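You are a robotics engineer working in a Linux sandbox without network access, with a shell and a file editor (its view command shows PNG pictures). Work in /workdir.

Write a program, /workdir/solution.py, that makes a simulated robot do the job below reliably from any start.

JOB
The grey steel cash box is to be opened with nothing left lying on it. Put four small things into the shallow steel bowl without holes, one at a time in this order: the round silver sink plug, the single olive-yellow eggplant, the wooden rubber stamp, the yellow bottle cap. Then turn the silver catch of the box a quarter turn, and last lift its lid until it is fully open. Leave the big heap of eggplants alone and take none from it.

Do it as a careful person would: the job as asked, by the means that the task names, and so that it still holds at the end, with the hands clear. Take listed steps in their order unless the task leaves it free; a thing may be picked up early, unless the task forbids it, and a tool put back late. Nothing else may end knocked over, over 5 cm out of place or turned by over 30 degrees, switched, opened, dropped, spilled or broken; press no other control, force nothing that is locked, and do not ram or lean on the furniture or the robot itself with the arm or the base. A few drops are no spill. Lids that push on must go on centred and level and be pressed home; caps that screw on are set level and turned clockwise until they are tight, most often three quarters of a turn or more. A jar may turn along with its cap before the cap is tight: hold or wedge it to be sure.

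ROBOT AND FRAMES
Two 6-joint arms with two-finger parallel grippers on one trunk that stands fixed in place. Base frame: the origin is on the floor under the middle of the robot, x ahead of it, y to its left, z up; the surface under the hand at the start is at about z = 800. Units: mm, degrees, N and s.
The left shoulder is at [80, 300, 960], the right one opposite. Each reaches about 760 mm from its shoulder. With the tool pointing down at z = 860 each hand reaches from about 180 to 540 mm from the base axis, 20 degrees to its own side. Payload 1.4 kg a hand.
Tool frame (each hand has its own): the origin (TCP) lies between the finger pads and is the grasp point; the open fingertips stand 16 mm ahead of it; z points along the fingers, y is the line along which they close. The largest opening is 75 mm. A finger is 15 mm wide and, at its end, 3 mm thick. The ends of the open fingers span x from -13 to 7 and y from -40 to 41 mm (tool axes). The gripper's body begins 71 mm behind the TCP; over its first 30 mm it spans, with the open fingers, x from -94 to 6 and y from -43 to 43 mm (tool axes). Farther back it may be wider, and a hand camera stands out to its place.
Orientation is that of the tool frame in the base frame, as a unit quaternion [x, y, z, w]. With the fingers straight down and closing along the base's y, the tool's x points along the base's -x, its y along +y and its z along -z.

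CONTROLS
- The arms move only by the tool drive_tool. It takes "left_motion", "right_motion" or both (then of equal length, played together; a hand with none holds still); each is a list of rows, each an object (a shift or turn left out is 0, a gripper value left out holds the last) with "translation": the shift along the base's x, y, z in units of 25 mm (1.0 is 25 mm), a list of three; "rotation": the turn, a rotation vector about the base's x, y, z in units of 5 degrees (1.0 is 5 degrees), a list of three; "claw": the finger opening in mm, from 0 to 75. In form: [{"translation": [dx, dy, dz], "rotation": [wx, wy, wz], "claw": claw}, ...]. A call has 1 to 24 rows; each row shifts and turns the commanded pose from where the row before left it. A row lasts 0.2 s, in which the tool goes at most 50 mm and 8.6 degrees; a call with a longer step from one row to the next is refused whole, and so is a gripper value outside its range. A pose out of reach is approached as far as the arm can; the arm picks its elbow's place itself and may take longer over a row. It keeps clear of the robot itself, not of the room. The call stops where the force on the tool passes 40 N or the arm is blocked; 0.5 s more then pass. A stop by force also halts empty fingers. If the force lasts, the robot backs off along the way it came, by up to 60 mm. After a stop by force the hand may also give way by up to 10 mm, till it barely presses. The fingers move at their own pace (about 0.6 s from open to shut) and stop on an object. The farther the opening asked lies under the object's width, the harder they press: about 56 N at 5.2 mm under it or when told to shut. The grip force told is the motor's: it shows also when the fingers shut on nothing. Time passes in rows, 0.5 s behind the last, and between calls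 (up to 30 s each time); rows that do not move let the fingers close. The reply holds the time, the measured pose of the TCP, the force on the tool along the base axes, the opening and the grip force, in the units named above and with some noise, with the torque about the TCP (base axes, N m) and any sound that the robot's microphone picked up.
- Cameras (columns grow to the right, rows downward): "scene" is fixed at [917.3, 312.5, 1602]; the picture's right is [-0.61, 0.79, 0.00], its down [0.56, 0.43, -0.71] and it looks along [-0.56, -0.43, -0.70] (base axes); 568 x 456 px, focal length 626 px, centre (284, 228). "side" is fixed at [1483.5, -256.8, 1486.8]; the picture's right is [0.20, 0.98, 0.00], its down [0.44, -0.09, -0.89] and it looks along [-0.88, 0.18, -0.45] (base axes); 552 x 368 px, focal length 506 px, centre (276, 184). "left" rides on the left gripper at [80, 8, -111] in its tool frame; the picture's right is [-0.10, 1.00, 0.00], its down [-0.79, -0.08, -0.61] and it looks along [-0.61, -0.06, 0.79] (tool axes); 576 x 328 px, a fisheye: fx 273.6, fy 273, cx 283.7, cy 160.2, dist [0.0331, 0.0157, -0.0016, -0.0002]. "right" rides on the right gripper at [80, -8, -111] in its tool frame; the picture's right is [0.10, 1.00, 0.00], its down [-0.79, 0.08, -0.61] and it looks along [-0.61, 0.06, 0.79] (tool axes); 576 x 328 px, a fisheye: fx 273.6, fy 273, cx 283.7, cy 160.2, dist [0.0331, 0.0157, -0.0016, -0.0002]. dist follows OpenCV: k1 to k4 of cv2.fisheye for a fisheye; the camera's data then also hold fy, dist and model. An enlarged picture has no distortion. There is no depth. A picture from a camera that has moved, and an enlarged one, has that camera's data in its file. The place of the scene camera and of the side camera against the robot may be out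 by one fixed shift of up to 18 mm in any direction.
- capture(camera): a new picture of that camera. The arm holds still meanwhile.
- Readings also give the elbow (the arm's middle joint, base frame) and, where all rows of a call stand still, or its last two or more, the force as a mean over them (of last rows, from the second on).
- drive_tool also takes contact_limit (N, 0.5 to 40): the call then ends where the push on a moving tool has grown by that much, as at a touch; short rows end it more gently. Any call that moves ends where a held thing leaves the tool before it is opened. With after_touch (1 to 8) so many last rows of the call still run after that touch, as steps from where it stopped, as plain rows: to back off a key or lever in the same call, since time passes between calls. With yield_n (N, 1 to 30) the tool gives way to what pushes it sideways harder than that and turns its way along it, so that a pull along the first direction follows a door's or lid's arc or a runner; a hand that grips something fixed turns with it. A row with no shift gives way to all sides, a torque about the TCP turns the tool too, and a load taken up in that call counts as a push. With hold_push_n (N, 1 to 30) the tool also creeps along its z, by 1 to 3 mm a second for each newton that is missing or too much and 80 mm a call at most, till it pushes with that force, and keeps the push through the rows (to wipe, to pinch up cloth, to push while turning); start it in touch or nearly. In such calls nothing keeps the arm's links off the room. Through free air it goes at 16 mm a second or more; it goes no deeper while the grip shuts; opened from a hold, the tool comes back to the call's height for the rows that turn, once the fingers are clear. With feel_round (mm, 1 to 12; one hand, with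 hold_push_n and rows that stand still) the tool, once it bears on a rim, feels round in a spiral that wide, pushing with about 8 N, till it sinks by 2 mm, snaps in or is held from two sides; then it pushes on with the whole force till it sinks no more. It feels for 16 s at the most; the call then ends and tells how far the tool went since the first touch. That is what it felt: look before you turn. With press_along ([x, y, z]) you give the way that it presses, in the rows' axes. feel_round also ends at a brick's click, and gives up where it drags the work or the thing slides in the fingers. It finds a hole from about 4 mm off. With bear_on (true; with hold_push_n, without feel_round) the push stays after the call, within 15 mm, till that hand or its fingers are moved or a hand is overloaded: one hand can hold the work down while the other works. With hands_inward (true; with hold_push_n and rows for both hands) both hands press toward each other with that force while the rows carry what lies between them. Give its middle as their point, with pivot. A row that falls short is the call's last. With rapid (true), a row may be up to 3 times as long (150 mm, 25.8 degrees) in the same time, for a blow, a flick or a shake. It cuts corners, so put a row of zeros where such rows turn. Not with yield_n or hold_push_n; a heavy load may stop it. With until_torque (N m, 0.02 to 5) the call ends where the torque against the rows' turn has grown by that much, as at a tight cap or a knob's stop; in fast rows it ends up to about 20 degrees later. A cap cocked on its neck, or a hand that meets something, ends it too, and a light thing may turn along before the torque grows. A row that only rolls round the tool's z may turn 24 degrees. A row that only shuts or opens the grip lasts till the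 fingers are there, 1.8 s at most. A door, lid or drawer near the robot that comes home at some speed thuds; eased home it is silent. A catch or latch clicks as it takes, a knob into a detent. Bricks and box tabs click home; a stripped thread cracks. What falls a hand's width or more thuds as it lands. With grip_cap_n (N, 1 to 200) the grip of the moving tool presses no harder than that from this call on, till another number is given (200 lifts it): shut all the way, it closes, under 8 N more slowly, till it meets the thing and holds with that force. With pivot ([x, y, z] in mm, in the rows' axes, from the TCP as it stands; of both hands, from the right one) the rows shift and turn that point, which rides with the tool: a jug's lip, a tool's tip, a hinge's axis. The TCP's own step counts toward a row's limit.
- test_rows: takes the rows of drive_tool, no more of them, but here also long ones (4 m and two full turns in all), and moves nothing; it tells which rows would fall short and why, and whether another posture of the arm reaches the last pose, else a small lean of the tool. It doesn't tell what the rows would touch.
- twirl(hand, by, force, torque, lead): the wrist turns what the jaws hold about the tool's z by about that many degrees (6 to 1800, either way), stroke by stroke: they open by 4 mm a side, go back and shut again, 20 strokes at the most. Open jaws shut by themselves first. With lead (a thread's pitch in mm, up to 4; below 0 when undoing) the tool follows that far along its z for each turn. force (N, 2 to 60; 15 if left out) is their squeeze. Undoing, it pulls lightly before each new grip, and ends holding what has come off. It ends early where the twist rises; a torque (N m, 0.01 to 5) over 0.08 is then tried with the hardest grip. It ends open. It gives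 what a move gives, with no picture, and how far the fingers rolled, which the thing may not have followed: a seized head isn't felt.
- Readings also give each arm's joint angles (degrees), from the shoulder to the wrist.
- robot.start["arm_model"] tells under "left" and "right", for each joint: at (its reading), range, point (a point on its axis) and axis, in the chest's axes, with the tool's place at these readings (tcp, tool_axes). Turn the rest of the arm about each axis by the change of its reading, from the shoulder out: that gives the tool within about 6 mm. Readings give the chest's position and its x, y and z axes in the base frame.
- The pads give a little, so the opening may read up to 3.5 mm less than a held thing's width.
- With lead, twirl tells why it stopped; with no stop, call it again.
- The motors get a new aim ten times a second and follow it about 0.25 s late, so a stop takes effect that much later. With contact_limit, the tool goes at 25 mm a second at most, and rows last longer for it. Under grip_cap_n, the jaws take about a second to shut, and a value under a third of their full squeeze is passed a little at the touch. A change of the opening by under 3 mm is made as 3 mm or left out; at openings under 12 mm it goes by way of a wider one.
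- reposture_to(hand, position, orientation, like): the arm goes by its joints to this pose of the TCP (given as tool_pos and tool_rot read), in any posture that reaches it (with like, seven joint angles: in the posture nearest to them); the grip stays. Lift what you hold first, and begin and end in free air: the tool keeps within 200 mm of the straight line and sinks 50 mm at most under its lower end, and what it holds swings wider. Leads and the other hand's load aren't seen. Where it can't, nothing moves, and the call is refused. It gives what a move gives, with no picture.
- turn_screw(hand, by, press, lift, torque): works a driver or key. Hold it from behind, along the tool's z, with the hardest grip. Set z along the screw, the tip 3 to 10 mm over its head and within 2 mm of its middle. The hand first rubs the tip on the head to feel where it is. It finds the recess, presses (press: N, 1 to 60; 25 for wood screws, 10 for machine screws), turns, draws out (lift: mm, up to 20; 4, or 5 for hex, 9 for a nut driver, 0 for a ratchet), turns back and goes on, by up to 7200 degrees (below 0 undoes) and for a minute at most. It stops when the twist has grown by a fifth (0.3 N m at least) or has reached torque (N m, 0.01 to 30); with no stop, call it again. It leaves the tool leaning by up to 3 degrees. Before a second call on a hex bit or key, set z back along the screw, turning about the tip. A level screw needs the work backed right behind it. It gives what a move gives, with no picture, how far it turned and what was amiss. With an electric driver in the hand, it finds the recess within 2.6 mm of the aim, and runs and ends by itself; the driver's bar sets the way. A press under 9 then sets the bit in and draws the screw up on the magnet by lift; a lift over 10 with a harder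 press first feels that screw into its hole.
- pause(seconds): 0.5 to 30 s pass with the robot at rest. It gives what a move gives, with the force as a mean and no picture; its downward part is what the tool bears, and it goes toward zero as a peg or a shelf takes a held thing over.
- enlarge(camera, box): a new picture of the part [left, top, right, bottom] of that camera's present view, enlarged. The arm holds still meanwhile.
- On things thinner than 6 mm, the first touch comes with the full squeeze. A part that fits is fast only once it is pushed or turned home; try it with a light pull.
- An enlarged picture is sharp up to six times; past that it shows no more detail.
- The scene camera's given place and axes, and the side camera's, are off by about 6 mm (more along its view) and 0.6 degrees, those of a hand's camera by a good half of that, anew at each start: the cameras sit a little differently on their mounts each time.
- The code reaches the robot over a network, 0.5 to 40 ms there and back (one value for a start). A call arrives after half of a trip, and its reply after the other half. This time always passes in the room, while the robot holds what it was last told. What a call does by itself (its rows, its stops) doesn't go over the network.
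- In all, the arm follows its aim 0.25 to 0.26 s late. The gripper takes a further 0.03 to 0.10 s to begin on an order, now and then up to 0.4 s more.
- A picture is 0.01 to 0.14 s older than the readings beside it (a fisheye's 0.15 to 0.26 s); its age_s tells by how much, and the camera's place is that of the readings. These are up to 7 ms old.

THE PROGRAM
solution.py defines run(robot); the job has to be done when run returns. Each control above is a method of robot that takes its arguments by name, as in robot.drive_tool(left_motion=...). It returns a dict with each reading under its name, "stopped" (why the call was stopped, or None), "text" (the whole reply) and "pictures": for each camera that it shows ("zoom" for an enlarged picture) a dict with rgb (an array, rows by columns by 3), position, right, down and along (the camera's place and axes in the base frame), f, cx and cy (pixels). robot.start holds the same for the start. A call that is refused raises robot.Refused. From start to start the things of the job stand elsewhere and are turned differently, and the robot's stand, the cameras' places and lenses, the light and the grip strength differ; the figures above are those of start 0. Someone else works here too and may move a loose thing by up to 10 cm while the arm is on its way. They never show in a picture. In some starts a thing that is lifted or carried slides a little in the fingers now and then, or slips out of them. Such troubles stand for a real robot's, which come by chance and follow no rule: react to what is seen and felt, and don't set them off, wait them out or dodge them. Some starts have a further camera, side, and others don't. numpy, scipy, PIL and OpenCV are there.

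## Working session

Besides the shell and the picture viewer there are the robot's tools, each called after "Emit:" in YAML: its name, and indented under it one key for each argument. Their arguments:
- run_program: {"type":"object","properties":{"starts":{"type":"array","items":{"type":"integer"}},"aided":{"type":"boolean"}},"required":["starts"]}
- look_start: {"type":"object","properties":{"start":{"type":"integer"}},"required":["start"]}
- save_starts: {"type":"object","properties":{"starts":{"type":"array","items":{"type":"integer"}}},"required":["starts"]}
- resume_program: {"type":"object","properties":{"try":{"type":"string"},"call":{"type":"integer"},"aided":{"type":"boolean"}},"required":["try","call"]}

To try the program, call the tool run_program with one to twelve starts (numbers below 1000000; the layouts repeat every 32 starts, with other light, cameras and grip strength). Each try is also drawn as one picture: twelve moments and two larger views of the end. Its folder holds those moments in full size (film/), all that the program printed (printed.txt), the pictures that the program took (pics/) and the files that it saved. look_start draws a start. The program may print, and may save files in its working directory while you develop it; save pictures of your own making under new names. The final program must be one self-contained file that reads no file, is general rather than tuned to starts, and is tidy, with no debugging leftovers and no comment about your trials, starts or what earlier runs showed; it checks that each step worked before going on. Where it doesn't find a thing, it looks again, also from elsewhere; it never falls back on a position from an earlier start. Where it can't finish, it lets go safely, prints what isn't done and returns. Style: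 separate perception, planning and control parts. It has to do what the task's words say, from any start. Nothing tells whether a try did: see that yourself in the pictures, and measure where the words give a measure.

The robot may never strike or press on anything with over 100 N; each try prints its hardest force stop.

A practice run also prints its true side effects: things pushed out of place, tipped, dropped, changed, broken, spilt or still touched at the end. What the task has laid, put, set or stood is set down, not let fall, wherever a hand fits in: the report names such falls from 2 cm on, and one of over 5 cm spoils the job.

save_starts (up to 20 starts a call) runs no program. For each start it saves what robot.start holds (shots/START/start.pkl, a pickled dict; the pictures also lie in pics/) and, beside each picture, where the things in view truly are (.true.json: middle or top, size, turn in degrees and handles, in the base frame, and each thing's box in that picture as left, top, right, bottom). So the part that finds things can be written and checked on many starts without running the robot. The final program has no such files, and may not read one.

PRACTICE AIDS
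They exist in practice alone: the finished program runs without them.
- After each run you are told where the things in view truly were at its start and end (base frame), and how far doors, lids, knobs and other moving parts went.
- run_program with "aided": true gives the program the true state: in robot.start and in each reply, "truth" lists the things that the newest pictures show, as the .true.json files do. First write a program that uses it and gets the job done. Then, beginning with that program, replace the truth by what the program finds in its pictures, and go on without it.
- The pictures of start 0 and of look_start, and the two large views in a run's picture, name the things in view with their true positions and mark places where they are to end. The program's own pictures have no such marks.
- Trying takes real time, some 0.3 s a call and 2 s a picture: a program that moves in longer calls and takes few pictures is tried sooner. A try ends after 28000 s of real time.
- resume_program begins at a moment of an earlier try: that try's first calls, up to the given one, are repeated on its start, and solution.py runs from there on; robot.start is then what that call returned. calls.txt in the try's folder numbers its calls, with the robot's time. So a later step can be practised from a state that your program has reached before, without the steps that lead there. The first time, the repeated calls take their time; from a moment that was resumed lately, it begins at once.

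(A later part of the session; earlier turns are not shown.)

```bash
cd /workdir; cat dev/parts/30_vision.py dev/parts/40_planning.py
```

```text
# ======================================================================================
# Perception, part 1: pictures, and fitting outlines to their edges.
# ======================================================================================

class View:
    """A picture, its camera's pose (x right, y down, z along) and a mask of what may be used."""

    def __init__(self, picture):
        self.rgb = picture["rgb"]
        self.smooth = cv2.GaussianBlur(self.rgb.astype(np.float32), (0, 0), 0.7)
        axes = np.array([picture["right"], picture["down"], picture["along"]]).T
        self.camera = pose(picture["position"], Rotation.from_matrix(axes).as_matrix())
        self.focal = np.array([picture["f"], picture.get("fy", picture["f"])])
        self.centre = np.array([picture["cx"], picture["cy"]])
        self.dist = picture.get("dist")
        self.size = np.array(self.rgb.shape[1::-1])
        self.free = np.ones(self.rgb.shape[:2], bool)

    @property
    def eye(self):
        return self.camera[:3, 3]

    def pixels(self, local):
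        if self.dist is None:
            return self.centre + self.focal * local[..., :2] / np.maximum(local[..., 2:], 1.0)
        radius = np.linalg.norm(local[..., :2], axis=-1, keepdims=True) + 1e-9
        angle = np.arctan2(radius, local[..., 2:])
        return self.centre + self.focal * local[..., :2] / radius * angle * self.bulge(np.minimum(angle, 1.6))

    def bulge(self, angle):
        return np.polyval(np.r_[self.dist[::-1], 1], angle ** 2)

    def project(self, points, camera=None):
        return self.pixels(carry(inverse(self.camera if camera is None else camera), points))

    def rays(self, pixels):
        plane = (np.asarray(pixels, float) - self.centre) / self.focal
        depth = np.ones_like(plane[..., :1])
        if self.dist is not None:
            radius = angle = np.linalg.norm(plane, axis=-1, keepdims=True) + 1e-9
            for _ in range(8):
                angle = radius / self.bulge(angle)
            plane, depth = plane / radius * np.sin(angle), np.cos(angle)
        return unit(np.concatenate([plane, depth], -1) @ self.camera[:3, :3].T)

    def at_height(self, pixels, z):
        rays = self.rays(pixels)
        return self.eye + rays * (z - self.eye[2]) / np.minimum(rays[..., 2:], -1e-3)

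    def scale(self, point):
        """Pixels for each mm at a point."""
        return self.focal[0] / np.linalg.norm(point - self.eye)

    def shows(self, pixels):
        inside = ((pixels > 3) & (pixels < self.size - 4)).all(-1)
        index = np.clip(pixels, 0, self.size - 1).astype(int)
        return inside & self.free[index[..., 1], index[..., 0]]

    def silhouette(self, parts, grow=0):
        mask = np.zeros(self.free.shape, np.uint8)
        for part in parts:
            if self.dist is not None and len(part) < 12:
                part = ((part[:, None] + part[None]) / 2).reshape(-1, 3)
            hull = cv2.convexHull((np.clip(self.project(part), -4000, 4000) * 16).astype(np.int32))
            cv2.fillConvexPoly(mask, hull, 1, shift=4)
        if grow:
            mask = cv2.dilate(mask, cv2.getStructuringElement(cv2.MORPH_ELLIPSE, (2 * grow + 1,) * 2))
        return mask > 0


def sample(image, pixels):
    """The image at an array (rows by columns by 2) of pixel positions."""
    pixels = pixels.astype(np.float32)
    return cv2.remap(image, pixels[..., 0], pixels[..., 1], cv2.INTER_LINEAR, borderMode=cv2.BORDER_REPLICATE)


@dataclass
class Outline:
    """Points on edges, with each edge's direction and the way to its brighter side (or zeros)."""
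    points: np.ndarray
    along: np.ndarray
    bright: np.ndarray

    @staticmethod
    def of_lines(lines, step):
        rows = [(point, unit(np.subtract(b, a)), bright) for a, b, bright in lines for point in spaced(a, b, step)]
        return Outline(*(np.array(column, float) for column in zip(*rows)))

    def moved(self, frame):
        return Outline(carry(frame, self.points), self.along @ frame[:3, :3].T, self.bright @ frame[:3, :3].T)

    def seen(self, view, camera=None):
        """Pixel positions, edge normals in the picture and the sign of the step along these."""
        pixels = view.project(self.points, camera)
        along = unit(view.project(self.points + self.along, camera) - pixels)
        normals = np.stack([along[:, 1], -along[:, 0]], 1)
        signs = np.sign(((view.project(self.points + self.bright, camera) - pixels) * normals).sum(1))
        return pixels, normals, signs


def find_edges(view, pixels, normals, signs, reach):
    """The best edge within `reach` of each pixel along its normal, and a trust from 0 to 1."""
    steps = np.arange(-reach - 1, reach + 1.01, 0.5)
    lines = pixels[:, None] + steps[None, :, None] * normals[:, None]
    sideways = (normals[:, ::-1] * [-1.5, 1.5])[:, None]
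    profile = sum(sample(view.smooth, lines + k * sideways) for k in (-1, 0, 1)) / 3
    change, steps = profile[:, 2:] - profile[:, :-2], steps[1:-1]
    slope = np.where(change.mean(-1) * signs[:, None] < 0, 0, np.sqrt((change ** 2).mean(-1)))
    peaks = (slope[:, 1:-1] >= slope[:, :-2]) & (slope[:, 1:-1] > slope[:, 2:])
    merit = np.where(peaks, np.sqrt(slope[:, 1:-1]) * np.exp(-0.5 * (steps[1:-1] / reach) ** 2), 0)
    best, rows = merit.argmax(1) + 1, np.arange(len(pixels))
    before, top, after = (slope[rows, best + k] for k in (-1, 0, 1))
    offset = steps[best] + 0.5 * np.clip(0.5 * (before - after) / np.minimum(before - 2 * top + after, -1e-6), -0.5, 0.5)
    return pixels + offset[:, None] * normals, np.where(merit.max(1) > 0, np.clip((top - 1) / 4, 0, 1), 0)


@dataclass
class Fit:
    """Fitted parameters, how many outline points met an edge, of how many, and what they tell."""
    values: np.ndarray
    hits: float = 0.0
    count: int = 0
    information: np.ndarray = None

    @property
    def share(self):
        return self.hits / max(self.count, 1)


def fit_outline(view, outline_from, camera_at, start, doubt, reaches=(10, 5, 3, 2), slack=0.7):
    """Fits parameters, with a prior about zero, till an outline lies on the picture's edges.

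    `camera_at(values)` is the camera's pose in the outline's frame, `outline_from(eye)` the
    outline as seen from there.
    """
    values, prior = np.array(start, float), np.linalg.inv(doubt)
    for reach in reaches:
        camera = camera_at(values)
        outline = outline_from(camera[:3, 3])
        pixels, normals, signs = outline.seen(view, camera)
        used = view.shows(pixels)
        if used.sum() < 8:
            return Fit(values)
        points, normals = outline.points[used], normals[used]
        edges, trust = find_edges(view, pixels[used], normals, signs[used], reach)

        def gaps(trial):
            return ((view.project(points, camera_at(trial)) - edges) * normals).sum(1)

        gap = gaps(values)
        slopes = np.stack([(gaps(values + step) - gap) / 0.01 for step in 0.01 * np.eye(len(values))], 1)
        for narrowing in range(1, 5):
            weight = trust / (1 + (gap / max(slack, reach / 2 / narrowing)) ** 2) ** 2
            information = slopes.T @ (slopes * weight[:, None])
            step = -np.linalg.solve(information + prior, slopes.T @ (weight * gap) + prior @ values)
            values, gap = values + step, gap + slopes @ step
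    return Fit(values, (trust * np.exp(-0.5 * (gap / slack) ** 2)).sum(), len(gap), information)


def edge_field(view, blur):
    """The direction toward the brighter side, at full length on any clear edge."""
    light = cv2.GaussianBlur(np.log(view.smooth.mean(2) + 20), (0, 0), blur)
    slope = np.dstack([cv2.Sobel(light, -1, 1, 0), cv2.Sobel(light, -1, 0, 1)]) * blur / 8
    slope = slope / (np.linalg.norm(slope, axis=2, keepdims=True) + 0.03) * view.free[..., None]
    slope[[0, -1]] = slope[:, [0, -1]] = 0
    return slope.astype(np.float32)


def edge_support(field_, pixels, normals, signs):
    """For each row of pixel positions, how well the picture's edges bear it out."""
    slope = sample(field_, pixels)
    across = (slope * normals).sum(-1)
    along = np.abs(slope[..., 0] * normals[..., 1] - slope[..., 1] * normals[..., 0])
    return np.maximum(np.where(signs == 0, np.abs(across), across * signs) - 0.7 * along, 0).sum(-1)


def best_apart(scores, places, apart, count):
    """Indices of the highest scores whose places differ by more than `apart`."""
    scores, chosen = np.array(scores, float), []
    while len(chosen) < count and np.isfinite(scores.max()):
        chosen.append(scores.argmax())
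        scores[(np.abs(places - places[chosen[-1]]) <= apart).all(1)] = -np.inf
    return chosen


def finger_outline():
    lines = []
    for side in (-1, 1):
        mirror = np.array([1, side, 1])
        for a, b, bright in (((7, 40.6, 12), (7, 44.3, -9), (0, 1, 0)), ((7, 46.5, -16), (7, 58.1, -44), (0, 1, 0)),
                             ((-16, 38.4, 7.8), (-39.3, 38.4, -28.1), (0, -1, 0))):
            lines.append((a * mirror, b * mirror, bright * mirror))
        lines += [((7, 38.5, 14.7) * mirror, (7, 39.1, 14.7) * mirror, UP)] * 3
    return Outline.of_lines(lines, 4)


def box_outline(eye, step=6.0):
    """The edges of the shut box that show from `eye`, in the box's frame."""
    corners = np.array([(1, -1, 0), (1, 1, 0), (-1, 1, 0), (-1, -1, 0)]) * np.r_[BOX_HALF, 0]
    top, front, lines = BOX_HEIGHT * UP, BOX_HALF[0], []
    outward = [heading(90 * side) for side in range(4)]
    facing = [unit(eye - (corners[i] + corners[(i + 1) % 4] + top) / 2) @ outward[i] for i in range(4)]
    for i in range(4):
        a, b = corners[i], corners[(i + 1) % 4]
        pieces = [(a, b)] if i else [(a, (front, -TAB_HALF - 2, 0)), ((front, TAB_HALF + 2, 0), b)]
        if not 0 < facing[i] < 0.1:
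            lines += [(p + top, q + top, -np.sign(facing[i]) * outward[i]) for p, q in pieces]
        if facing[i] > 0:
            lines.append((a, b, -UP))
        if (facing[i] > 0) != (facing[i - 1] > 0):
            lines.append((a, a + top, outward[i - 1] if facing[i] > 0 else outward[i]))
    tab = [(front, -TAB_HALF, 0), (TAB_END, -TAB_HALF, 0), (TAB_END, TAB_HALF, 0), (front, TAB_HALF, 0)] + top
    lines += [(a, b, np.zeros(3)) for a, b in zip(tab, tab[1:])]
    return Outline.of_lines(lines, step)


def nudged(frame, values):
    """A pose shifted by the first three values and turned about itself by the last three."""
    return pose(frame[:3, 3] + values[:3], turn(values[3:]) @ frame[:3, :3])


def find_mount(view, given):
    """The hand camera's pose in the tool frame, from the wide open fingers in its picture."""
    outline, doubt = finger_outline(), np.diag(np.array([3, 3, 3, 0.3, 0.3, 0.3]) ** 2)
    fits = [fit_outline(view, lambda eye: outline, lambda values: nudged(given, values),
                        np.r_[given[:3, :3] @ [x, y, 0], 0, 0, 0], doubt)
            for x in (0, -5, 5) for y in (0, -5, 5)]
    best = max(fits, key=lambda fit: fit.hits)
    return nudged(given, best.values), best.share


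def sight_box(view, hand, mount, box, doubt):
    """Fits the true pose of the hand to its camera's picture of the shut box."""
    def camera_at(values):
        return inverse(box) @ nudged(hand, values) @ mount

    camera, starts = hand @ mount, [np.zeros(6)]
    outline = box_outline(carry(inverse(box), camera[:3, 3])).moved(box)
    _, normals, signs = outline.seen(view, camera)
    span = np.clip(2.5 * np.sqrt(np.diag(doubt)[3:].max()) + 0.6 * np.sqrt(np.diag(doubt)[:3].max()), 2, 14)
    pans = np.arange(-span, span + 0.1, 0.7)
    swings = np.array(list(itertools.product(pans, pans, np.linspace(-0.6, 0.6, 7) * span)))
    pixels = view.pixels(np.einsum("pi,kij->kpj", carry(inverse(camera), outline.points), turn(swings)))
    support = edge_support(edge_field(view, 2.0), pixels, normals, signs)
    for i in best_apart(support, swings, 2.4, 5):
        rotvec = camera[:3, :3] @ swings[i]
        starts.append(np.r_[turned_about(hand, camera[:3, 3], rotvec)[:3, 3] - hand[:3, 3], rotvec])
    fits = [fit_outline(view, box_outline, camera_at, start, 4 * doubt) for start in starts]
    return max(fits, key=lambda fit: fit.hits - 0.3 * fit.values @ np.linalg.solve(doubt, fit.values))


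# ======================================================================================
# Planning: poses and ways that the arm reaches with room to spare.
# ======================================================================================

def cuboid_distance(points, low, high):
    beyond = np.maximum(low - points, points - high)
    return np.linalg.norm(np.maximum(beyond, 0), axis=1) + np.minimum(beyond.max(1), 0)


def bowl_distance(scene, points):
    section = np.stack([scene.from_bowl(points), points[:, 2] - TABLE_Z], 1)
    starts, runs = BOWL_PROFILE[:-1], np.diff(BOWL_PROFILE, axis=0)
    offsets = section[:, None] - starts
    shares = np.clip((offsets * runs).sum(-1) / (runs ** 2).sum(-1), 0, 1)
    distance = np.linalg.norm(offsets - shares[..., None] * runs, axis=-1).min(1)
    under = (section[:, 0] < BOWL_RADIUS) & (points[:, 2] < scene.bowl_floor(points))
    return np.where(under, -distance, distance)


def distances(scene, points, skip=()):
    """How far each point is from everything in the scene but the parts named in `skip`."""
    found = [np.full(len(points), 1000.0)]
    if "table" not in skip:
        found.append(points[:, 2] - TABLE_Z)
    if "box" not in skip:
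        found.append(cuboid_distance(carry(inverse(scene.box), points), np.r_[-BOX_HALF, 0], np.r_[BOX_HALF, HINGE[2]]))
    if "lid" not in skip:
        local = carry(inverse(scene.lid()), points)
        found.append(cuboid_distance(local, np.r_[-BOX_HALF, HINGE[2]], np.r_[BOX_HALF, BOX_HEIGHT]))
        found.append(cuboid_distance(local, np.array([0, -TAB_HALF, HINGE[2]]), np.array([TAB_END, TAB_HALF, BOX_HEIGHT])))
    if "catch" not in skip:
        local = carry(inverse(scene.catch()), points)
        found.append(cuboid_distance(local, WING_LOW - 18 * UP, WING_HIGH))
        found.append(cuboid_distance(local, TONGUE_LOW, TONGUE_HIGH))
    if "bowl" not in skip:
        found.append(bowl_distance(scene, points))
    found = np.min(found, 0)
    for name, frame in scene.things.items():
        near = np.linalg.norm(points - frame[:3, 3], axis=1) < 120
        if name not in skip and near.any():
            found[near] = np.minimum(found[near], SHAPES[name].distance(carry(inverse(frame), points[near])))
    return found


SUPPORTS = ("table", "box", "lid", "bowl")


@dataclass
class Load:
    """A thing in the hand, and its pose in the tool frame."""
    name: str
    frame: np.ndarray

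    @property
    def points(self):
        return carry(self.frame, SHAPES[self.name].points)


@dataclass
class Grasp:
    hand: np.ndarray
    hover: np.ndarray
    opening: float
    q: np.ndarray
    cost: float


class Planner:
    LEANS = np.arange(10, 66, 5)
    WRIST_RADIUS = 45.0

    def __init__(self, arm, scene):
        self.chain, self.calibration, self.scene = arm.chain, arm.calibration, scene
        self.hands = {}

    def azimuth(self, point):
        return bearing(point - self.chain.points[0])

    def joints(self, hand, margin=4.0, seed=None):
        """Joint angles for a pose of the hand, none nearer to its end than `margin`; else None."""
        if seed is None:
            seed = self.chain.home + [self.azimuth(hand[:3, 3]) * self.chain.axes[0, 2], 10, -15, -10, 0, 0]
            roll = turn_between(self.chain.forward(seed), hand) @ hand[:3, 2]
            seed[5] += roll * np.sign(self.chain.axes[5] @ self.chain.tool[:3, 2])
        q = self.calibration.solve(hand, seed)
        if q is None:
            return None
        q[5] = wrap(q[5])
        return q if self.chain.margin(q) >= margin else None

    def hand_points(self, opening):
        opening = round(opening / 2) * 2
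        if opening not in self.hands:
            self.hands[opening] = hand_points(opening)
        return self.hands[opening]

    def room(self, hand, opening, skip=()):
        return distances(self.scene, carry(hand, self.hand_points(opening)), skip).min()

    def arm_room(self, q, opening, load=None, skip=()):
        """The least distance of the hand, its load, the wrist and the forearm from the scene."""
        hand, joints = self.calibration.hand(q), self.chain.links(q)[1]
        points = carry(hand, self.hand_points(opening))
        if load:
            points = np.vstack([points, carry(hand, load.points[::3])])
        links = np.vstack([joints[3:5], spaced(joints[2], joints[3], 50)])
        return min(distances(self.scene, points, skip).min(), distances(self.scene, links).min() - self.WRIST_RADIUS)

    def raised(self, q, height):
        """Joint angles with the hand that much higher, leaned outward as far as that needs."""
        hand = shifted(self.calibration.hand(q), height * UP)
        outward = np.cross(heading(self.azimuth(hand[:3, 3])), UP)
        for lean in range(0, 41, 5):
            higher = self.joints(turned_about(hand, hand[:3, 3], lean * outward), seed=q)
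            if higher is not None:
                return higher
        return None

    def route(self, start, goal, opening, load=None):
        """The lowest way between two postures that keeps clear; it rises at either end if need be."""
        def room(path):
            steps = [q for a, b in zip(path, path[1:]) for q in np.linspace(a, b, int(np.abs(b - a).max() / 2.5) + 2)]
            rooms = np.array([self.arm_room(q, opening, load) for q in steps])
            places = np.array([self.chain.forward(q)[:3, 3] for q in steps])
            wanted = np.minimum(rooms[0] - 3 + 0.3 * np.linalg.norm(places - places[0], axis=1),
                                rooms[-1] - 3 + 0.3 * np.linalg.norm(places - places[-1], axis=1))
            return (rooms - np.minimum(wanted, 16)).min()

        heights = [self.calibration.hand(q)[2, 3] for q in (start, goal)]
        best = (-np.inf, None)
        for level in [min(heights)] + list(max(heights) + np.array([0, 20, 45, 80, 130, 200])):
            vias = [self.raised(q, level - z) for q, z in zip((start, goal), heights) if level > z + 3]
            if all(via is not None for via in vias):
                path = [start] + vias + [goal]
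                best = max(best, (room(path), path), key=lambda entry: entry[0])
                if best[0] >= 0:
                    break
        if best[0] < -10:
            raise Trouble("there is no clear way for the arm")
        return best[1][1:]

    def grasps(self, name):
        """Ways to take a thing where it is, the best first."""
        shape, frame = SHAPES[name], self.scene.things[name]
        spot = carry(frame, shape.hold_height * UP)
        opening, found = min(shape.hold_width + 26, WIDEST), []
        for swerve, lean in itertools.product((0, -15, 15, -30, 30, -50, 50, -75, 75), self.LEANS):
            axes = tool_axes(self.azimuth(spot) + swerve, lean)
            hand = pose(spot - axes @ [-1.5, 0, shape.hold_depth], axes)
            hand = shifted(hand, max(0, 2.0 - self.room(hand, opening, skip=(*self.scene.things, "catch"))) * UP)
            hover = shifted(hand, 48 * unit(UP * 0.7 - axes[:, 2]))
            q = self.joints(hand, 8)
            if q is None or self.joints(hover, seed=q) is None or self.joints(shifted(hand, 30 * UP), seed=q) is None:
                continue
            room = min(self.room(blend(hand, hover, share), opening, skip=(name, *SUPPORTS)) for share in (0, 0.5, 1))
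            cost = lean + 0.3 * abs(swerve) + 4 * max(0, 12 - room) + 0.5 * max(0, 20 - self.chain.margin(q))
            if room > 1:
                found.append(Grasp(hand, hover, opening, q, cost))
        return sorted(found, key=lambda grasp: grasp.cost)

    SPOTS = {"plug": (-8, 28), "eggplant": (42, 8), "stamp": (12, -32), "cap": (-38, -18)}

    def placing(self, load, hand):
        """The pose of the hand that sets its load in the bowl as it hangs at `hand`; or None."""
        shape, azimuth = SHAPES[load.name], self.azimuth(self.scene.bowl)
        wish = self.scene.bowl + turn(azimuth * UP) @ np.r_[self.SPOTS[load.name], 0]
        opening, options = shape.hold_width + 18, []
        steps = np.arange(-54, 55, 6)
        spots = self.scene.bowl + np.array([(x, y, 0) for x in steps for y in steps if np.hypot(x, y) < 56])
        for swerve in (0, -20, 20, -40, 40, -65, 65):
            axes = turn((azimuth + swerve - bearing(np.cross(hand[:3, 1], UP))) * UP) @ hand[:3, :3]
            middle = axes @ carry(load.frame, shape.hold_height * UP)
            for spot in spots:
                goal = pose(spot - middle, axes)
                points = carry(goal, load.points[::2])
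                rise = (self.scene.bowl_floor(points) - points[:, 2]).max()
                points = points + rise * UP
                crowding = max(0, 9 - distances(self.scene, points, skip=(load.name, *SUPPORTS)).min())
                perched = points[:, 2].min() - TABLE_Z - BOWL_PROFILE[0, 1]
                cost = 0.3 * np.linalg.norm(spot - wish) + 0.1 * abs(swerve) + 3 * crowding + 2.5 * perched
                options.append((cost, shifted(goal, rise * UP)))
        best = (np.inf, None)
        for cost, goal in sorted(options, key=lambda option: option[0])[:150]:
            if cost >= best[0]:
                break
            q = self.joints(goal, 6)
            if q is None or self.joints(shifted(goal, 45 * UP), seed=q) is None:
                continue
            fingers = self.room(goal, opening, skip=(load.name, "table", "bowl"))
            body = distances(self.scene, carry(goal, [p for p in self.hand_points(opening) if p[2] < -25]), (load.name,)).min()
            if min(fingers, body) > 0:
                cost += 3 * max(0, 10 - min(fingers, body))
                best = min(best, (cost, goal), key=lambda option: option[0])
        return best[1]
```

```bash
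cd /workdir; cat dev/parts/50_control.py dev/aided.py; cat dev/t1.py dev/mont.py
```

```text
# ======================================================================================
# Control: one arm, driven through joint angles to poses of its true hand.
# ======================================================================================

class Trouble(Exception):
    """A step did not go as planned."""


class Arm:
    ROWS_A_CALL = 24
    FRICTION = np.array([0.22, 0.55, 0.5, 0.42, 0.28, 0.3])

    def __init__(self, robot, side):
        self.robot, self.side = robot, side
        self.chain = Chain(robot.start["arm_model"][side], np.array(robot.start["chest position"]))
        self.calibration = Calibration(self.chain)
        self.read(robot.start)
        self.aim = self.q.copy()
        self.drag = np.zeros(6)
        self.sag = np.zeros(6)
        self.claw = WIDEST

    def read(self, reply):
        self.reply = reply
        self.q = np.array(reply[self.side + "_joint angles"])[self.chain.joints]
        self.width = reply[self.side + "_width"]

    @property
    def hand(self):
        return self.calibration.hand(self.q)

    def drive(self, rows, **options):
        self.read(self.robot.drive_tool(**{self.side + "_motion": rows}, **options))

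    def rows_between(self, path, speed):
        """Rows that take the commanded pose along a path of joint angles, easing in and out."""
        poses = [self.chain.forward(q) for q in path]
        lengths = [max(np.linalg.norm(b[:3, 3] - a[:3, 3]), 5 * np.linalg.norm(turn_between(a, b)), 1e-3)
                   for a, b in zip(poses, poses[1:])]
        along = np.r_[0, np.cumsum(lengths)]
        count = int(along[-1] / speed) + (3 if along[-1] > speed else 1)
        pace = np.minimum(np.minimum(np.arange(1, count + 1), np.arange(count, 0, -1)), 3)
        marks = np.r_[0, np.cumsum(pace)] / pace.sum() * along[-1]
        stops = np.array([np.interp(marks, along, joint) for joint in np.array(path).T]).T
        poses = [self.chain.forward(q) for q in stops]
        return stops[1:], [{"translation": ((b[:3, 3] - a[:3, 3]) / 25).tolist(),
                            "rotation": (turn_between(a, b) / 5).tolist()} for a, b in zip(poses, poses[1:])]

    def follow(self, path, speed=25.0, touching=False, **options):
        """Moves through joint angles, leading each joint by its friction. False if it was stopped."""
        aims, drag, last = [self.aim], self.drag, self.q
        for goal in path:
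            for q in np.linspace(last, goal, int(np.abs(goal - last).max() / 3) + 2)[1:]:
                drag = np.clip(drag + (q - last) / 0.08, -1, 1)
                aims.append(np.clip(q + self.sag + self.FRICTION * drag, *(self.chain.range + [0.2, -0.2]).T))
                last = q
        stops, rows = self.rows_between(aims, speed)
        for first in range(0, len(rows), self.ROWS_A_CALL):
            part = rows[first:first + self.ROWS_A_CALL]
            self.drive(part, **options)
            self.aim = stops[first + len(part) - 1]
            if self.reply["stopped"] or "out of reach" in self.reply["text"]:
                self.aim, self.drag = self.q + self.sag, np.zeros(6)
                return False
        self.drag = drag
        if not touching:
            self.sag = self.aim - self.q - self.FRICTION * drag
        return True

    def line(self, goal):
        """Joint angles on the straight way to a pose."""
        start, path = self.hand, [self.q]
        count = int(max(np.linalg.norm(goal[:3, 3] - start[:3, 3]) / 12, np.linalg.norm(turn_between(start, goal)) / 5)) + 1
        for share in np.arange(1, count + 1) / count:
            path.append(self.calibration.solve(blend(start, goal, share), path[-1]))
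            if path[-1] is None or self.chain.margin(path[-1]) < -1:
                raise Trouble("a pose is out of reach")
        return path[1:]

    def slide(self, goal, speed=12.0, **options):
        return self.follow(self.line(goal), speed, **options)

    def miss(self, goal):
        return np.linalg.norm(goal[:3, 3] - self.hand[:3, 3])

    def settle(self, goal, tolerance=1.0, tries=4):
        """Goes straight to a pose in free air and works off what the soft joints leave."""
        for _ in range(tries):
            if not self.slide(goal):
                return False
            if self.miss(goal) < tolerance:
                break
        return True

    def open(self, width):
        self.claw = min(width, WIDEST)
        self.drive([{"claw": self.claw}])

    def grip(self, force):
        self.claw = 0.0
        self.drive([{"claw": 0.0}] + [{}] * 2, grip_cap_n=force)


import pickle
class Spy:
    def __init__(s,robot): s.r=robot;s.start=robot.start;s.Refused=robot.Refused;s.log=[];s.T={t['name']:t for t in robot.start.get('truth',[])}
    def __getattr__(s,n):
        def call(**kw):
            r=getattr(s.r,n)(**kw)
            for t in r.get('truth',[]): s.T[t['name']]=t
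            s.log.append((n,kw,{k:v for k,v in r.items() if k!='pictures'}));return r
        return call
LOG=[]
def note(*a): LOG.append(' '.join(str(np.round(x,1)) if isinstance(x,(np.ndarray,float)) else str(x) for x in a))
NAMES={'plug':'plug','eggplant':'eggplant','stamp':'rubber stamp','cap':'lid'}
def run(robot):
    robot=Spy(robot)
    try: job(robot)
    finally:
        open('log.txt','w').write('\n'.join(LOG));pickle.dump(robot.log,open('calls.pkl','wb'))
def job(robot):
    np.set_printoptions(suppress=True,linewidth=200)
    arm,left=Arm(robot,'right'),Arm(robot,'left');scene=Scene();plan=Planner(arm,scene);st=robot.start
    def update():
        robot.enlarge(camera='scene',box=[0,0,568,456]) if 0 else robot.capture(camera='scene')
        T=robot.T;t=T['cash box'];old=dict(scene.things,box=scene.box,bowl=None if scene.bowl is None else pose(scene.bowl))
        scene.box=standing([*t['centre'][:2],800],t['yaw'])@pose([-6,0,0]);scene.bowl=np.array([*T['scale bowl']['centre'][:2],800.])
        for n,m in NAMES.items():
            t=T[m];scene.things[n]=standing([*t['centre'][:2],t['centre'][2]-t['size'][2]/2+(1 if n=='eggplant' else 0)],t['yaw'])
        if scene.things['eggplant'][2,3]>850: scene.things['eggplant']=shifted(scene.things['eggplant'],[0,0,0])
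        new=dict(scene.things,box=scene.box,bowl=pose(scene.bowl));ch=[]
        for n in new:
            if old.get(n) is not None and np.linalg.norm(old[n][:3,3]-new[n][:3,3])>2: note('   moved',n,old[n][:3,3],new[n][:3,3],T[NAMES[n]]['tilt'] if n in NAMES else '','t',arm.reply['t']);ch.append(n)
        return ch
    update()
    v=View(st['pictures']['right']);tool0=pose(st['right_tool_pos'],Rotation.from_quat(st['right_tool_rot']).as_matrix())
    mount,sh=find_mount(v,inverse(tool0)@v.camera);note('mount',mount[:3,3],sh)
    left.slide(shifted(left.hand,[-40,0,90]),25);q=left.q.copy();q[0]-=50;left.follow([q],35)
    def go(hand,load=None):
        q=plan.joints(hand,2)
        if q is None: raise Trouble('no joints')
        return arm.follow(plan.route(arm.q,q,arm.width,load),30)
    def look():
        arm.drive([{}]);v=View(robot.capture(camera='right')['pictures']['right']);hand=arm.hand;v.camera=hand@mount
        v.free=~v.silhouette([carry(hand,p) for p in finger_parts(arm.width)]+[carry(hand,np.vstack([spaced((7,-60,-57),(7,60,-57),10),spaced((7,-55,-100),(7,55,-100),10)]))],4)
        f=sight_box(v,hand,mount,scene.box,arm.calibration.doubt(arm.q))
        note('look',f.values,round(f.hits),f.count)
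        if f.hits>30: arm.calibration.learn(arm.q,nudged(hand,f.values),f.information)
    def F(): return (arm.reply['right_contact_force'],arm.reply['right_moment'],arm.width,arm.reply['right_grip_force'],arm.reply['stopped'],arm.reply['t'])
    b=scene.box[:3,3];az=plan.azimuth(b)
    for cam in ('scene','side'):
        u=View(st['pictures'][cam]).project(scene.bowl+[0,0,22]);h=75 if cam=='scene' else 50
        robot.enlarge(camera=cam,box=[int(u[0]-h),int(u[1]-h),int(u[0]+h),int(u[1]+h)])
    go(pose(b-heading(az)*135+[0,0,140],tool_axes(az,18)));look()
    go(pose(b-heading(az+15)*125+[0,0,125],tool_axes(az+22,25)));look();note('cal',arm.calibration.state)
    for name in ORDER:
      for attempt in range(3):
        update();shape=SHAPES[name]
        for g in plan.grasps(name):
            load=Load(name,inverse(g.hand)@scene.things[name])
            if plan.placing(load,g.hand) is not None: break
        else: raise Trouble('no grasp')
        note('==',name,g.hand[:3,3],'lean',np.degrees(np.arccos(-g.hand[2,2])),g.q,g.cost)
        arm.open(75);go(g.hover);look()
        if name in update(): continue
        arm.open(g.opening);arm.settle(blend(g.hand,g.hover,0.3),1.5,2);arm.settle(g.hand,1.0,3);note('at',arm.hand[:3,3]-g.hand[:3,3],F())
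        robot.capture(camera='right')
        arm.grip(shape.force);note('grip',F());update()
        load=Load(name,inverse(arm.hand)@scene.things[name]);held=arm.hand;del scene.things[name]
        arm.slide(shifted(held,28*UP));note('lift',F());robot.capture(camera='right');note(robot.T[NAMES[name]])
        goal=plan.placing(load,held);note('goal',goal[:3,3],carry(goal@load.frame,[0,0,0])-scene.bowl)
        go(shifted(goal,45*UP),load);note('over',F());robot.capture(camera='right');ch=update();del scene.things[name]
        if arm.width<8: note('LOST');arm.open(75);continue
        if 'bowl' in ch: goal=plan.placing(load,held);go(shifted(goal,45*UP),load)
        arm.settle(shifted(goal,10*UP),1.5,2);arm.slide(shifted(goal,-1*UP),5,touching=True);note('down',arm.hand[:3,3]-goal[:3,3],F());robot.capture(camera='right');note(robot.T[NAMES[name]],'expected',carry(arm.hand@load.frame,[0,0,shape.points[:,2].max()/2]))
        arm.open(shape.hold_width+20);arm.slide(shifted(arm.hand,45*unit(UP*1.5-goal[:3,2])));update();note(robot.T[NAMES[name]])
        break
    # catch
    def wing_pose(angle,flip,lean,up=0):
        c=scene.catch(angle);z=tool_axes(plan.azimuth(c[:3,3]),lean)[:,2];x=unit(np.cross(c[:3,1],z))*flip
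        axes=np.stack([x,np.cross(z,x),z],1);hand=pose(carry(c,[-4,0,10])-axes@[-3,0,10],axes)
        low=carry(hand,hand_points(6))[:,2].min();return shifted(hand,(c[2,3]+5.5-low+up)*UP)
    for stroke in range(3):
        update();a0=robot.T['cash box catch']['now'];scene.catch_angle=a0;note('catch',a0)
        if a0>87:break
        opts=[]
        for flip in(1,-1):
            for lean in(0,4,8,12,16,20,25):
                if plan.joints(wing_pose(a0,flip,lean,25),3) is None:continue
                A=[]
                for a in np.arange(a0,101,5):
                    if plan.joints(wing_pose(a,flip,lean),5) is None or plan.joints(wing_pose(a,flip,lean,15),2) is None:break
                    A.append(a)
                if A:opts.append((A[-1]-lean,A,flip,lean))
        _,A,flip,lean=max(opts,key=lambda o:o[0]);note('stroke',A[-1],flip,lean)
        arm.open(75);go(wing_pose(a0,flip,lean,25));look();arm.open(24);arm.settle(wing_pose(a0,flip,lean,10),1.5,2);arm.settle(wing_pose(a0,flip,lean));robot.capture(camera='right');arm.grip(30);note('grip',F())
        for a in A[1:]:
            arm.slide(wing_pose(a,flip,lean),25,touching=True);robot.capture(camera='scene') if a%15==0 or a>80 else 0
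            note(a,robot.T['cash box catch']['now'],robot.T['cash box']['yaw'],turn_between(wing_pose(a,flip,lean),arm.hand),arm.hand[:3,3]-wing_pose(a,flip,lean)[:3,3],F())
        arm.open(26);arm.slide(shifted(arm.hand,14*UP));arm.follow([plan.raised(arm.q,25)])
    update();scene.catch_angle=robot.T['cash box catch']['now']
    # lid
    def fork(angle,radius,dip,side,gap=0):
        axes=tool_axes(bearing(-scene.box[:3,0]),90-dip,90*side);tip=carry(scene.lid(angle),HINGE+[radius,0,-gap])
        return pose(tip-axes@[-3,-np.sign(axes[2,1])*37.5,15.5],axes)
    for side in(1,-1):
        for dip in (10,20,30):
            note(side,dip,[(None if (q:=plan.joints(fork(a,r,dip,side,g),0)) is None else (round(arm.chain.margin(q)),round(plan.arm_room(q,75,skip=('lid',))))) for a,r,g in((0,200,10),(0,158,8),(30,155,0),(60,150,0),(100,150,0))])
    side=-1;dip=20
    go(fork(0,205,dip,side,12));look();arm.settle(fork(0,185,dip,side,12),1.5,2);arm.settle(fork(0,158,dip,side,12));robot.capture(camera='right')
    for a in (0,4,8,14,20,30,40,50,60,70,80,88,94,100,103):
        g=fork(a,np.interp(a,[0,8,30],[158,158,146]),np.interp(a,[0,60,100],[20,20,15]),side);arm.slide(g,12,touching=True);robot.capture(camera='scene')
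        note(a,robot.T['cash box lid']['now'],robot.T['cash box']['centre'],arm.hand[:3,3]-g[:3,3],F(),[l for l in arm.reply['text'].split('\n') if 'sound' in l or 'heard' in l])
    robot.capture(camera='right');arm.slide(shifted(arm.hand,-60*arm.hand[:3,2]));update();note(robot.T['cash box lid']['now'])
import sys;sys.path.insert(0,'dev')
exec(open('dev/parts/10_geometry.py').read())
import pickle,time,json
from edge0 import find_edges,sample
from cam0 import View
from kin0 import Chain
from mont import mont
def finger_outline():
    P=[];T=[];N=[]
    for sg in(-1,1):
        m=np.array([1,sg,1.])
        for a,b,st,out in(((7,40.1,14.7),(7,44.8,-12),4,(0,1,0)),((7,44.8,-12),(7,59.8,-48),4,(0,1,0)),((-13.5,38.4,11.7),(-41.8,38.4,-32),4,(0,-1,0)),((7,38.3,14.7),(7,39.3,14.7),.4,(0,0,1))):
            p=spaced(a,b,st)
            if len(p)>4:p=p[1:-1]
            P+=list(p*m);T+=[unit(np.subtract(b,a))*m]*len(p);N+=[np.array(out)*m]*len(p)
    return np.array(P),np.array(T),np.array(N)
def box_outline(eye,step=6):
    P=[];T=[];N=[]
    def add(a,b,n):
        p=spaced(a,b,step);P.extend(p);T.extend([unit(np.subtract(b,a))]*len(p));N.extend([np.array(n,float)]*len(p))
    C=np.array([(75,-100,0),(75,100,0),(-75,100,0),(-75,-100,0.)]);H=67*UP
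    vis=[];out=[]
    for i in range(4):
        a,b=C[i],C[(i+1)%4];n=unit(np.cross(b-a,UP));out.append(n);vis.append(unit(eye-(a+b)/2-H/2)@n)
    for i in range(4):
        a,b=C[i],C[(i+1)%4];n=out[i]
        parts=[(a,b)] if i else [(a,np.array([75,-27,0])),(np.array([75,27,0]),b)]
        for p,q in parts:
            if vis[i]>0.1: add(p+H,q+H,-n)
            elif vis[i]<0.0: add(p+H,q+H,n)
        if vis[i]>0.0: add(a,b,-UP)
        if (vis[i]>0)!=(vis[i-1]>0): add(a,a+H,out[i-1] if vis[i]>0 else n)
    add((93,-25,67),(93,25,67),(0,0,0))
    for s in(-25,25):add((75,s,67),(93,s,67),(0,0,0))
    return np.array(P),np.array(T),np.array(N)
def frame_of(v): return pose(v.pos,v.R)
def normals(v,cam,P,T,N):
    I=inverse(cam);uv=v.pix(carry(I,P));t=unit(v.pix(carry(I,P+T))-uv);n=np.stack([t[:,1],-t[:,0]],1)
    pol=np.sign(((v.pix(carry(I,P+N))-uv)*n).sum(1));return uv,n,pol
def usable(v,uv):
    h,w=v.mask.shape;ok=(uv[:,0]>3)&(uv[:,0]<w-4)&(uv[:,1]>3)&(uv[:,1]<h-4)
    i=np.clip(uv,0,[w-1,h-1]).astype(int);return ok&v.mask[i[:,1],i[:,0]]
def fit(v,cam0,centre,sig,outline,x=None,reaches=(12,6,3,2)):
    cam=lambda x:shifted(turned_about(cam0,centre,x[3:]),x[:3])
    x=np.zeros(6) if x is None else x.copy()
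    for reach in reaches:
        P,T,N=outline(cam(x)[:3,3]);uv,n,pol=normals(v,cam(x),P,T,N);ok=usable(v,uv)
        if ok.sum()<8:return cam(x),x,0,0,np.zeros((0,2)),None
        P,uv,n,pol=P[ok],uv[ok],n[ok],pol[ok]
        off,g=find_edges(v.img,uv,n,reach,pol);q=uv+off[:,None]*n;w0=np.clip((g-1)/5,0,1)
        f=lambda x:((v.pix(carry(inverse(cam(x)),P))-q)*n).sum(1)
        for k in range(4):
            r=f(x);J=np.stack([(f(x+0.01*e)-r)/0.01 for e in np.eye(6)],1)
            c=max(0.5,reach/2/(1+k));w=w0/(1+(r/c)**2)**2/(1.0**2)
            H=J.T@(J*w[:,None])+np.diag(1/sig**2);x=x-np.linalg.solve(H,J.T@(w*r)+x/sig**2)
    r=f(x);inl=w0*np.exp(-.5*(r/.7)**2)
    return cam(x),x,inl.sum(),len(r),q[inl>.4],np.linalg.inv(H)
def hand_mask(v,mount):
    m=np.zeros(v.rgb.shape[:2],np.uint8);I=inverse(mount)
    for sg in(-1,1):
        for part in([(7,37.5,16),(7,40.5,16),(-13,37.5,16),(7,45,-12),(-30,37.5,-12),(7,37.5,-12)],[(7,45,-12),(7,37.5,-12),(-30,37.5,-12),(7,64,-55),(7,64,-68),(-70,37.5,-71),(7,37.5,-71),(-20,64,-75)]):
            p=np.array(part)*[1,sg,1];p=np.vstack([p]+[(a+b)/2 for a in p for b in p])
            cv2.fillConvexPoly(m,cv2.convexHull(v.pix(carry(I,p)).astype(np.int32)),1)
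    p=np.vstack([spaced((7,-60,-57),(7,60,-57),10),spaced((7,-55,-100),(7,55,-100),10)])
    cv2.fillConvexPoly(m,cv2.convexHull(v.pix(carry(I,p)).astype(np.int32)),1)
    return cv2.dilate(m,np.ones((9,9),np.uint8))==0
def coarse(v,cam0,centre,outline,span=7):
    g=cv2.GaussianBlur(np.log(v.img.mean(2)+20),(0,0),2.0);G=np.dstack([cv2.Sobel(g,-1,1,0),cv2.Sobel(g,-1,0,1)])/8
    G=G/(np.linalg.norm(G,axis=2,keepdims=True)+0.015)*v.mask[...,None]
    P,T,N=outline(cam0[:3,3]);uv,n,pol=normals(v,cam0,P,T,N)
    a=np.arange(-span,span+.1,0.7);grid=np.array(list(itertools.product(a,a,np.arange(-6,6.1,2))))
    d=np.einsum('pi,kij->kpj',carry(inverse(cam0),P),turn(grid));u=v.pix(d).astype(np.float32)
    s=cv2.remap(G,u[...,0],u[...,1],cv2.INTER_LINEAR);al=(s*n).sum(2);ac=np.abs(s[...,0]*n[:,1]-s[...,1]*n[:,0])
    sc=(np.where(pol==0,np.abs(al),np.maximum(al*pol,0))-0.7*ac).clip(0).sum(1)
    out=[]
    for _ in range(5):
        i=sc.argmax();w=cam0[:3,:3]@grid[i];out.append(np.r_[cam0[:3,3]-turned_about(cam0,centre,w)[:3,3],w]);sc[np.abs(grid-grid[i]).max(1)<2.5]=-1
    return out
def prep(pic):
    v=View(pic);v.img=cv2.GaussianBlur(v.rgb.astype(np.float32),(0,0),0.7);v.mask=np.ones(v.rgb.shape[:2],bool);return v
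def tool(r,h='right'):return pose(r[h+'_tool_pos'],Rotation.from_quat(r[h+'_tool_rot']).as_matrix())
def truth(s):
    import glob
    return {t['name']:t for f in glob.glob(f'shots/{s%32}/pics/*.true.json') for t in json.load(open(f))['things']}
def truebox(s):
    t=truth(s)['cash box'];return standing([*t['centre'][:2],800],t['yaw'])@pose([-6,0,0])
if __name__=='__main__':
  for s in(0,32):
    st,log=pickle.load(open(f'runs/004_start{s}/log.pkl','rb'))
    v=prep(st['pictures']['right']);m0=inverse(tool(st))@frame_of(v);FO=finger_outline()
    mount,x,sc,n,_,_=fit(v,m0,m0[:3,3],np.array([3,3,3,.3,.3,.3]),lambda e:FO);print('mount',x.round(2),sc,n)
    mask=hand_mask(v,mount);B=truebox(s);ims=[];data=[]
    def outl(eye):
        P,T,N=box_outline(carry(inverse(B),eye));return carry(B,P),T@B[:3,:3].T,N@B[:3,:3].T
    for tag,r,pic in log:
        v=prep(pic);v.mask=mask;Tr=frame_of(v)@inverse(m0);Tr=tool(r);cam0=Tr@mount;t0=time.time()
        R=[fit(v,cam0,Tr[:3,3],np.array([8,8,8,4,4,4.]),outl,x) for x in coarse(v,cam0,Tr[:3,3],outl)]
        cam,x,sc,n,q,C=max(R,key=lambda a:a[2])
        print(np.round(r['right_joint angles']),x.round(1),round(sc),n,np.sqrt(np.diag(C)).round(1) if C is not None else None,round(time.time()-t0,2))
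        data.append((r,cam@inverse(mount),C,sc))
        im=cv2.resize(v.rgb[...,::-1]*(0.6+0.4*mask[...,None]),None,fx=1.5,fy=1.5).astype(np.uint8)
        for u in v.pix(carry(inverse(cam0),outl(cam0[:3,3])[0])):cv2.circle(im,tuple(int(a) for a in (u+.5)*1.5),1,(255,0,0),-1)
        for u in v.pix(carry(inverse(cam),outl(cam[:3,3])[0])):cv2.circle(im,tuple(int(a) for a in (u+.5)*1.5),1,(0,0,255),-1)
        for u in q:cv2.circle(im,tuple(int(a) for a in (u+.5)*1.5),1,(0,255,0),-1)
        ims.append(im[:330,150:800])
    mont(ims[:12],f'v/t{s}.png',3,650,330);pickle.dump((st,data),open(f'v/cal{s}.pkl','wb'))
import sys,cv2,numpy as np
def mont(files,out,cols=3,w=568,h=456,labels=None):
    ims=[]
    for i,f in enumerate(files):
        im=cv2.imread(f) if isinstance(f,str) else f
        if im is None: im=np.zeros((h,w,3),np.uint8)
        s=min(w/im.shape[1],h/im.shape[0])
        im=cv2.resize(im,None,fx=s,fy=s,interpolation=cv2.INTER_AREA if s<1 else cv2.INTER_CUBIC)
        c=np.zeros((h,w,3),np.uint8); c[:im.shape[0],:im.shape[1]]=im[:h,:w]
        lab=labels[i] if labels else (f[-28:] if isinstance(f,str) else str(i))
        cv2.putText(c,str(lab),(4,16),cv2.FONT_HERSHEY_SIMPLEX,0.5,(0,0,0),3);cv2.putText(c,str(lab),(4,16),cv2.FONT_HERSHEY_SIMPLEX,0.5,(0,255,255),1)
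        ims.append(c)
    while len(ims)%cols: ims.append(np.zeros((h,w,3),np.uint8))
    cv2.imwrite(out,np.vstack([np.hstack(ims[i:i+cols]) for i in range(0,len(ims),cols)]))
if __name__=='__main__':
    mont(sys.argv[5:],sys.argv[1],int(sys.argv[2]),int(sys.argv[3]),int(sys.argv[4]))
```

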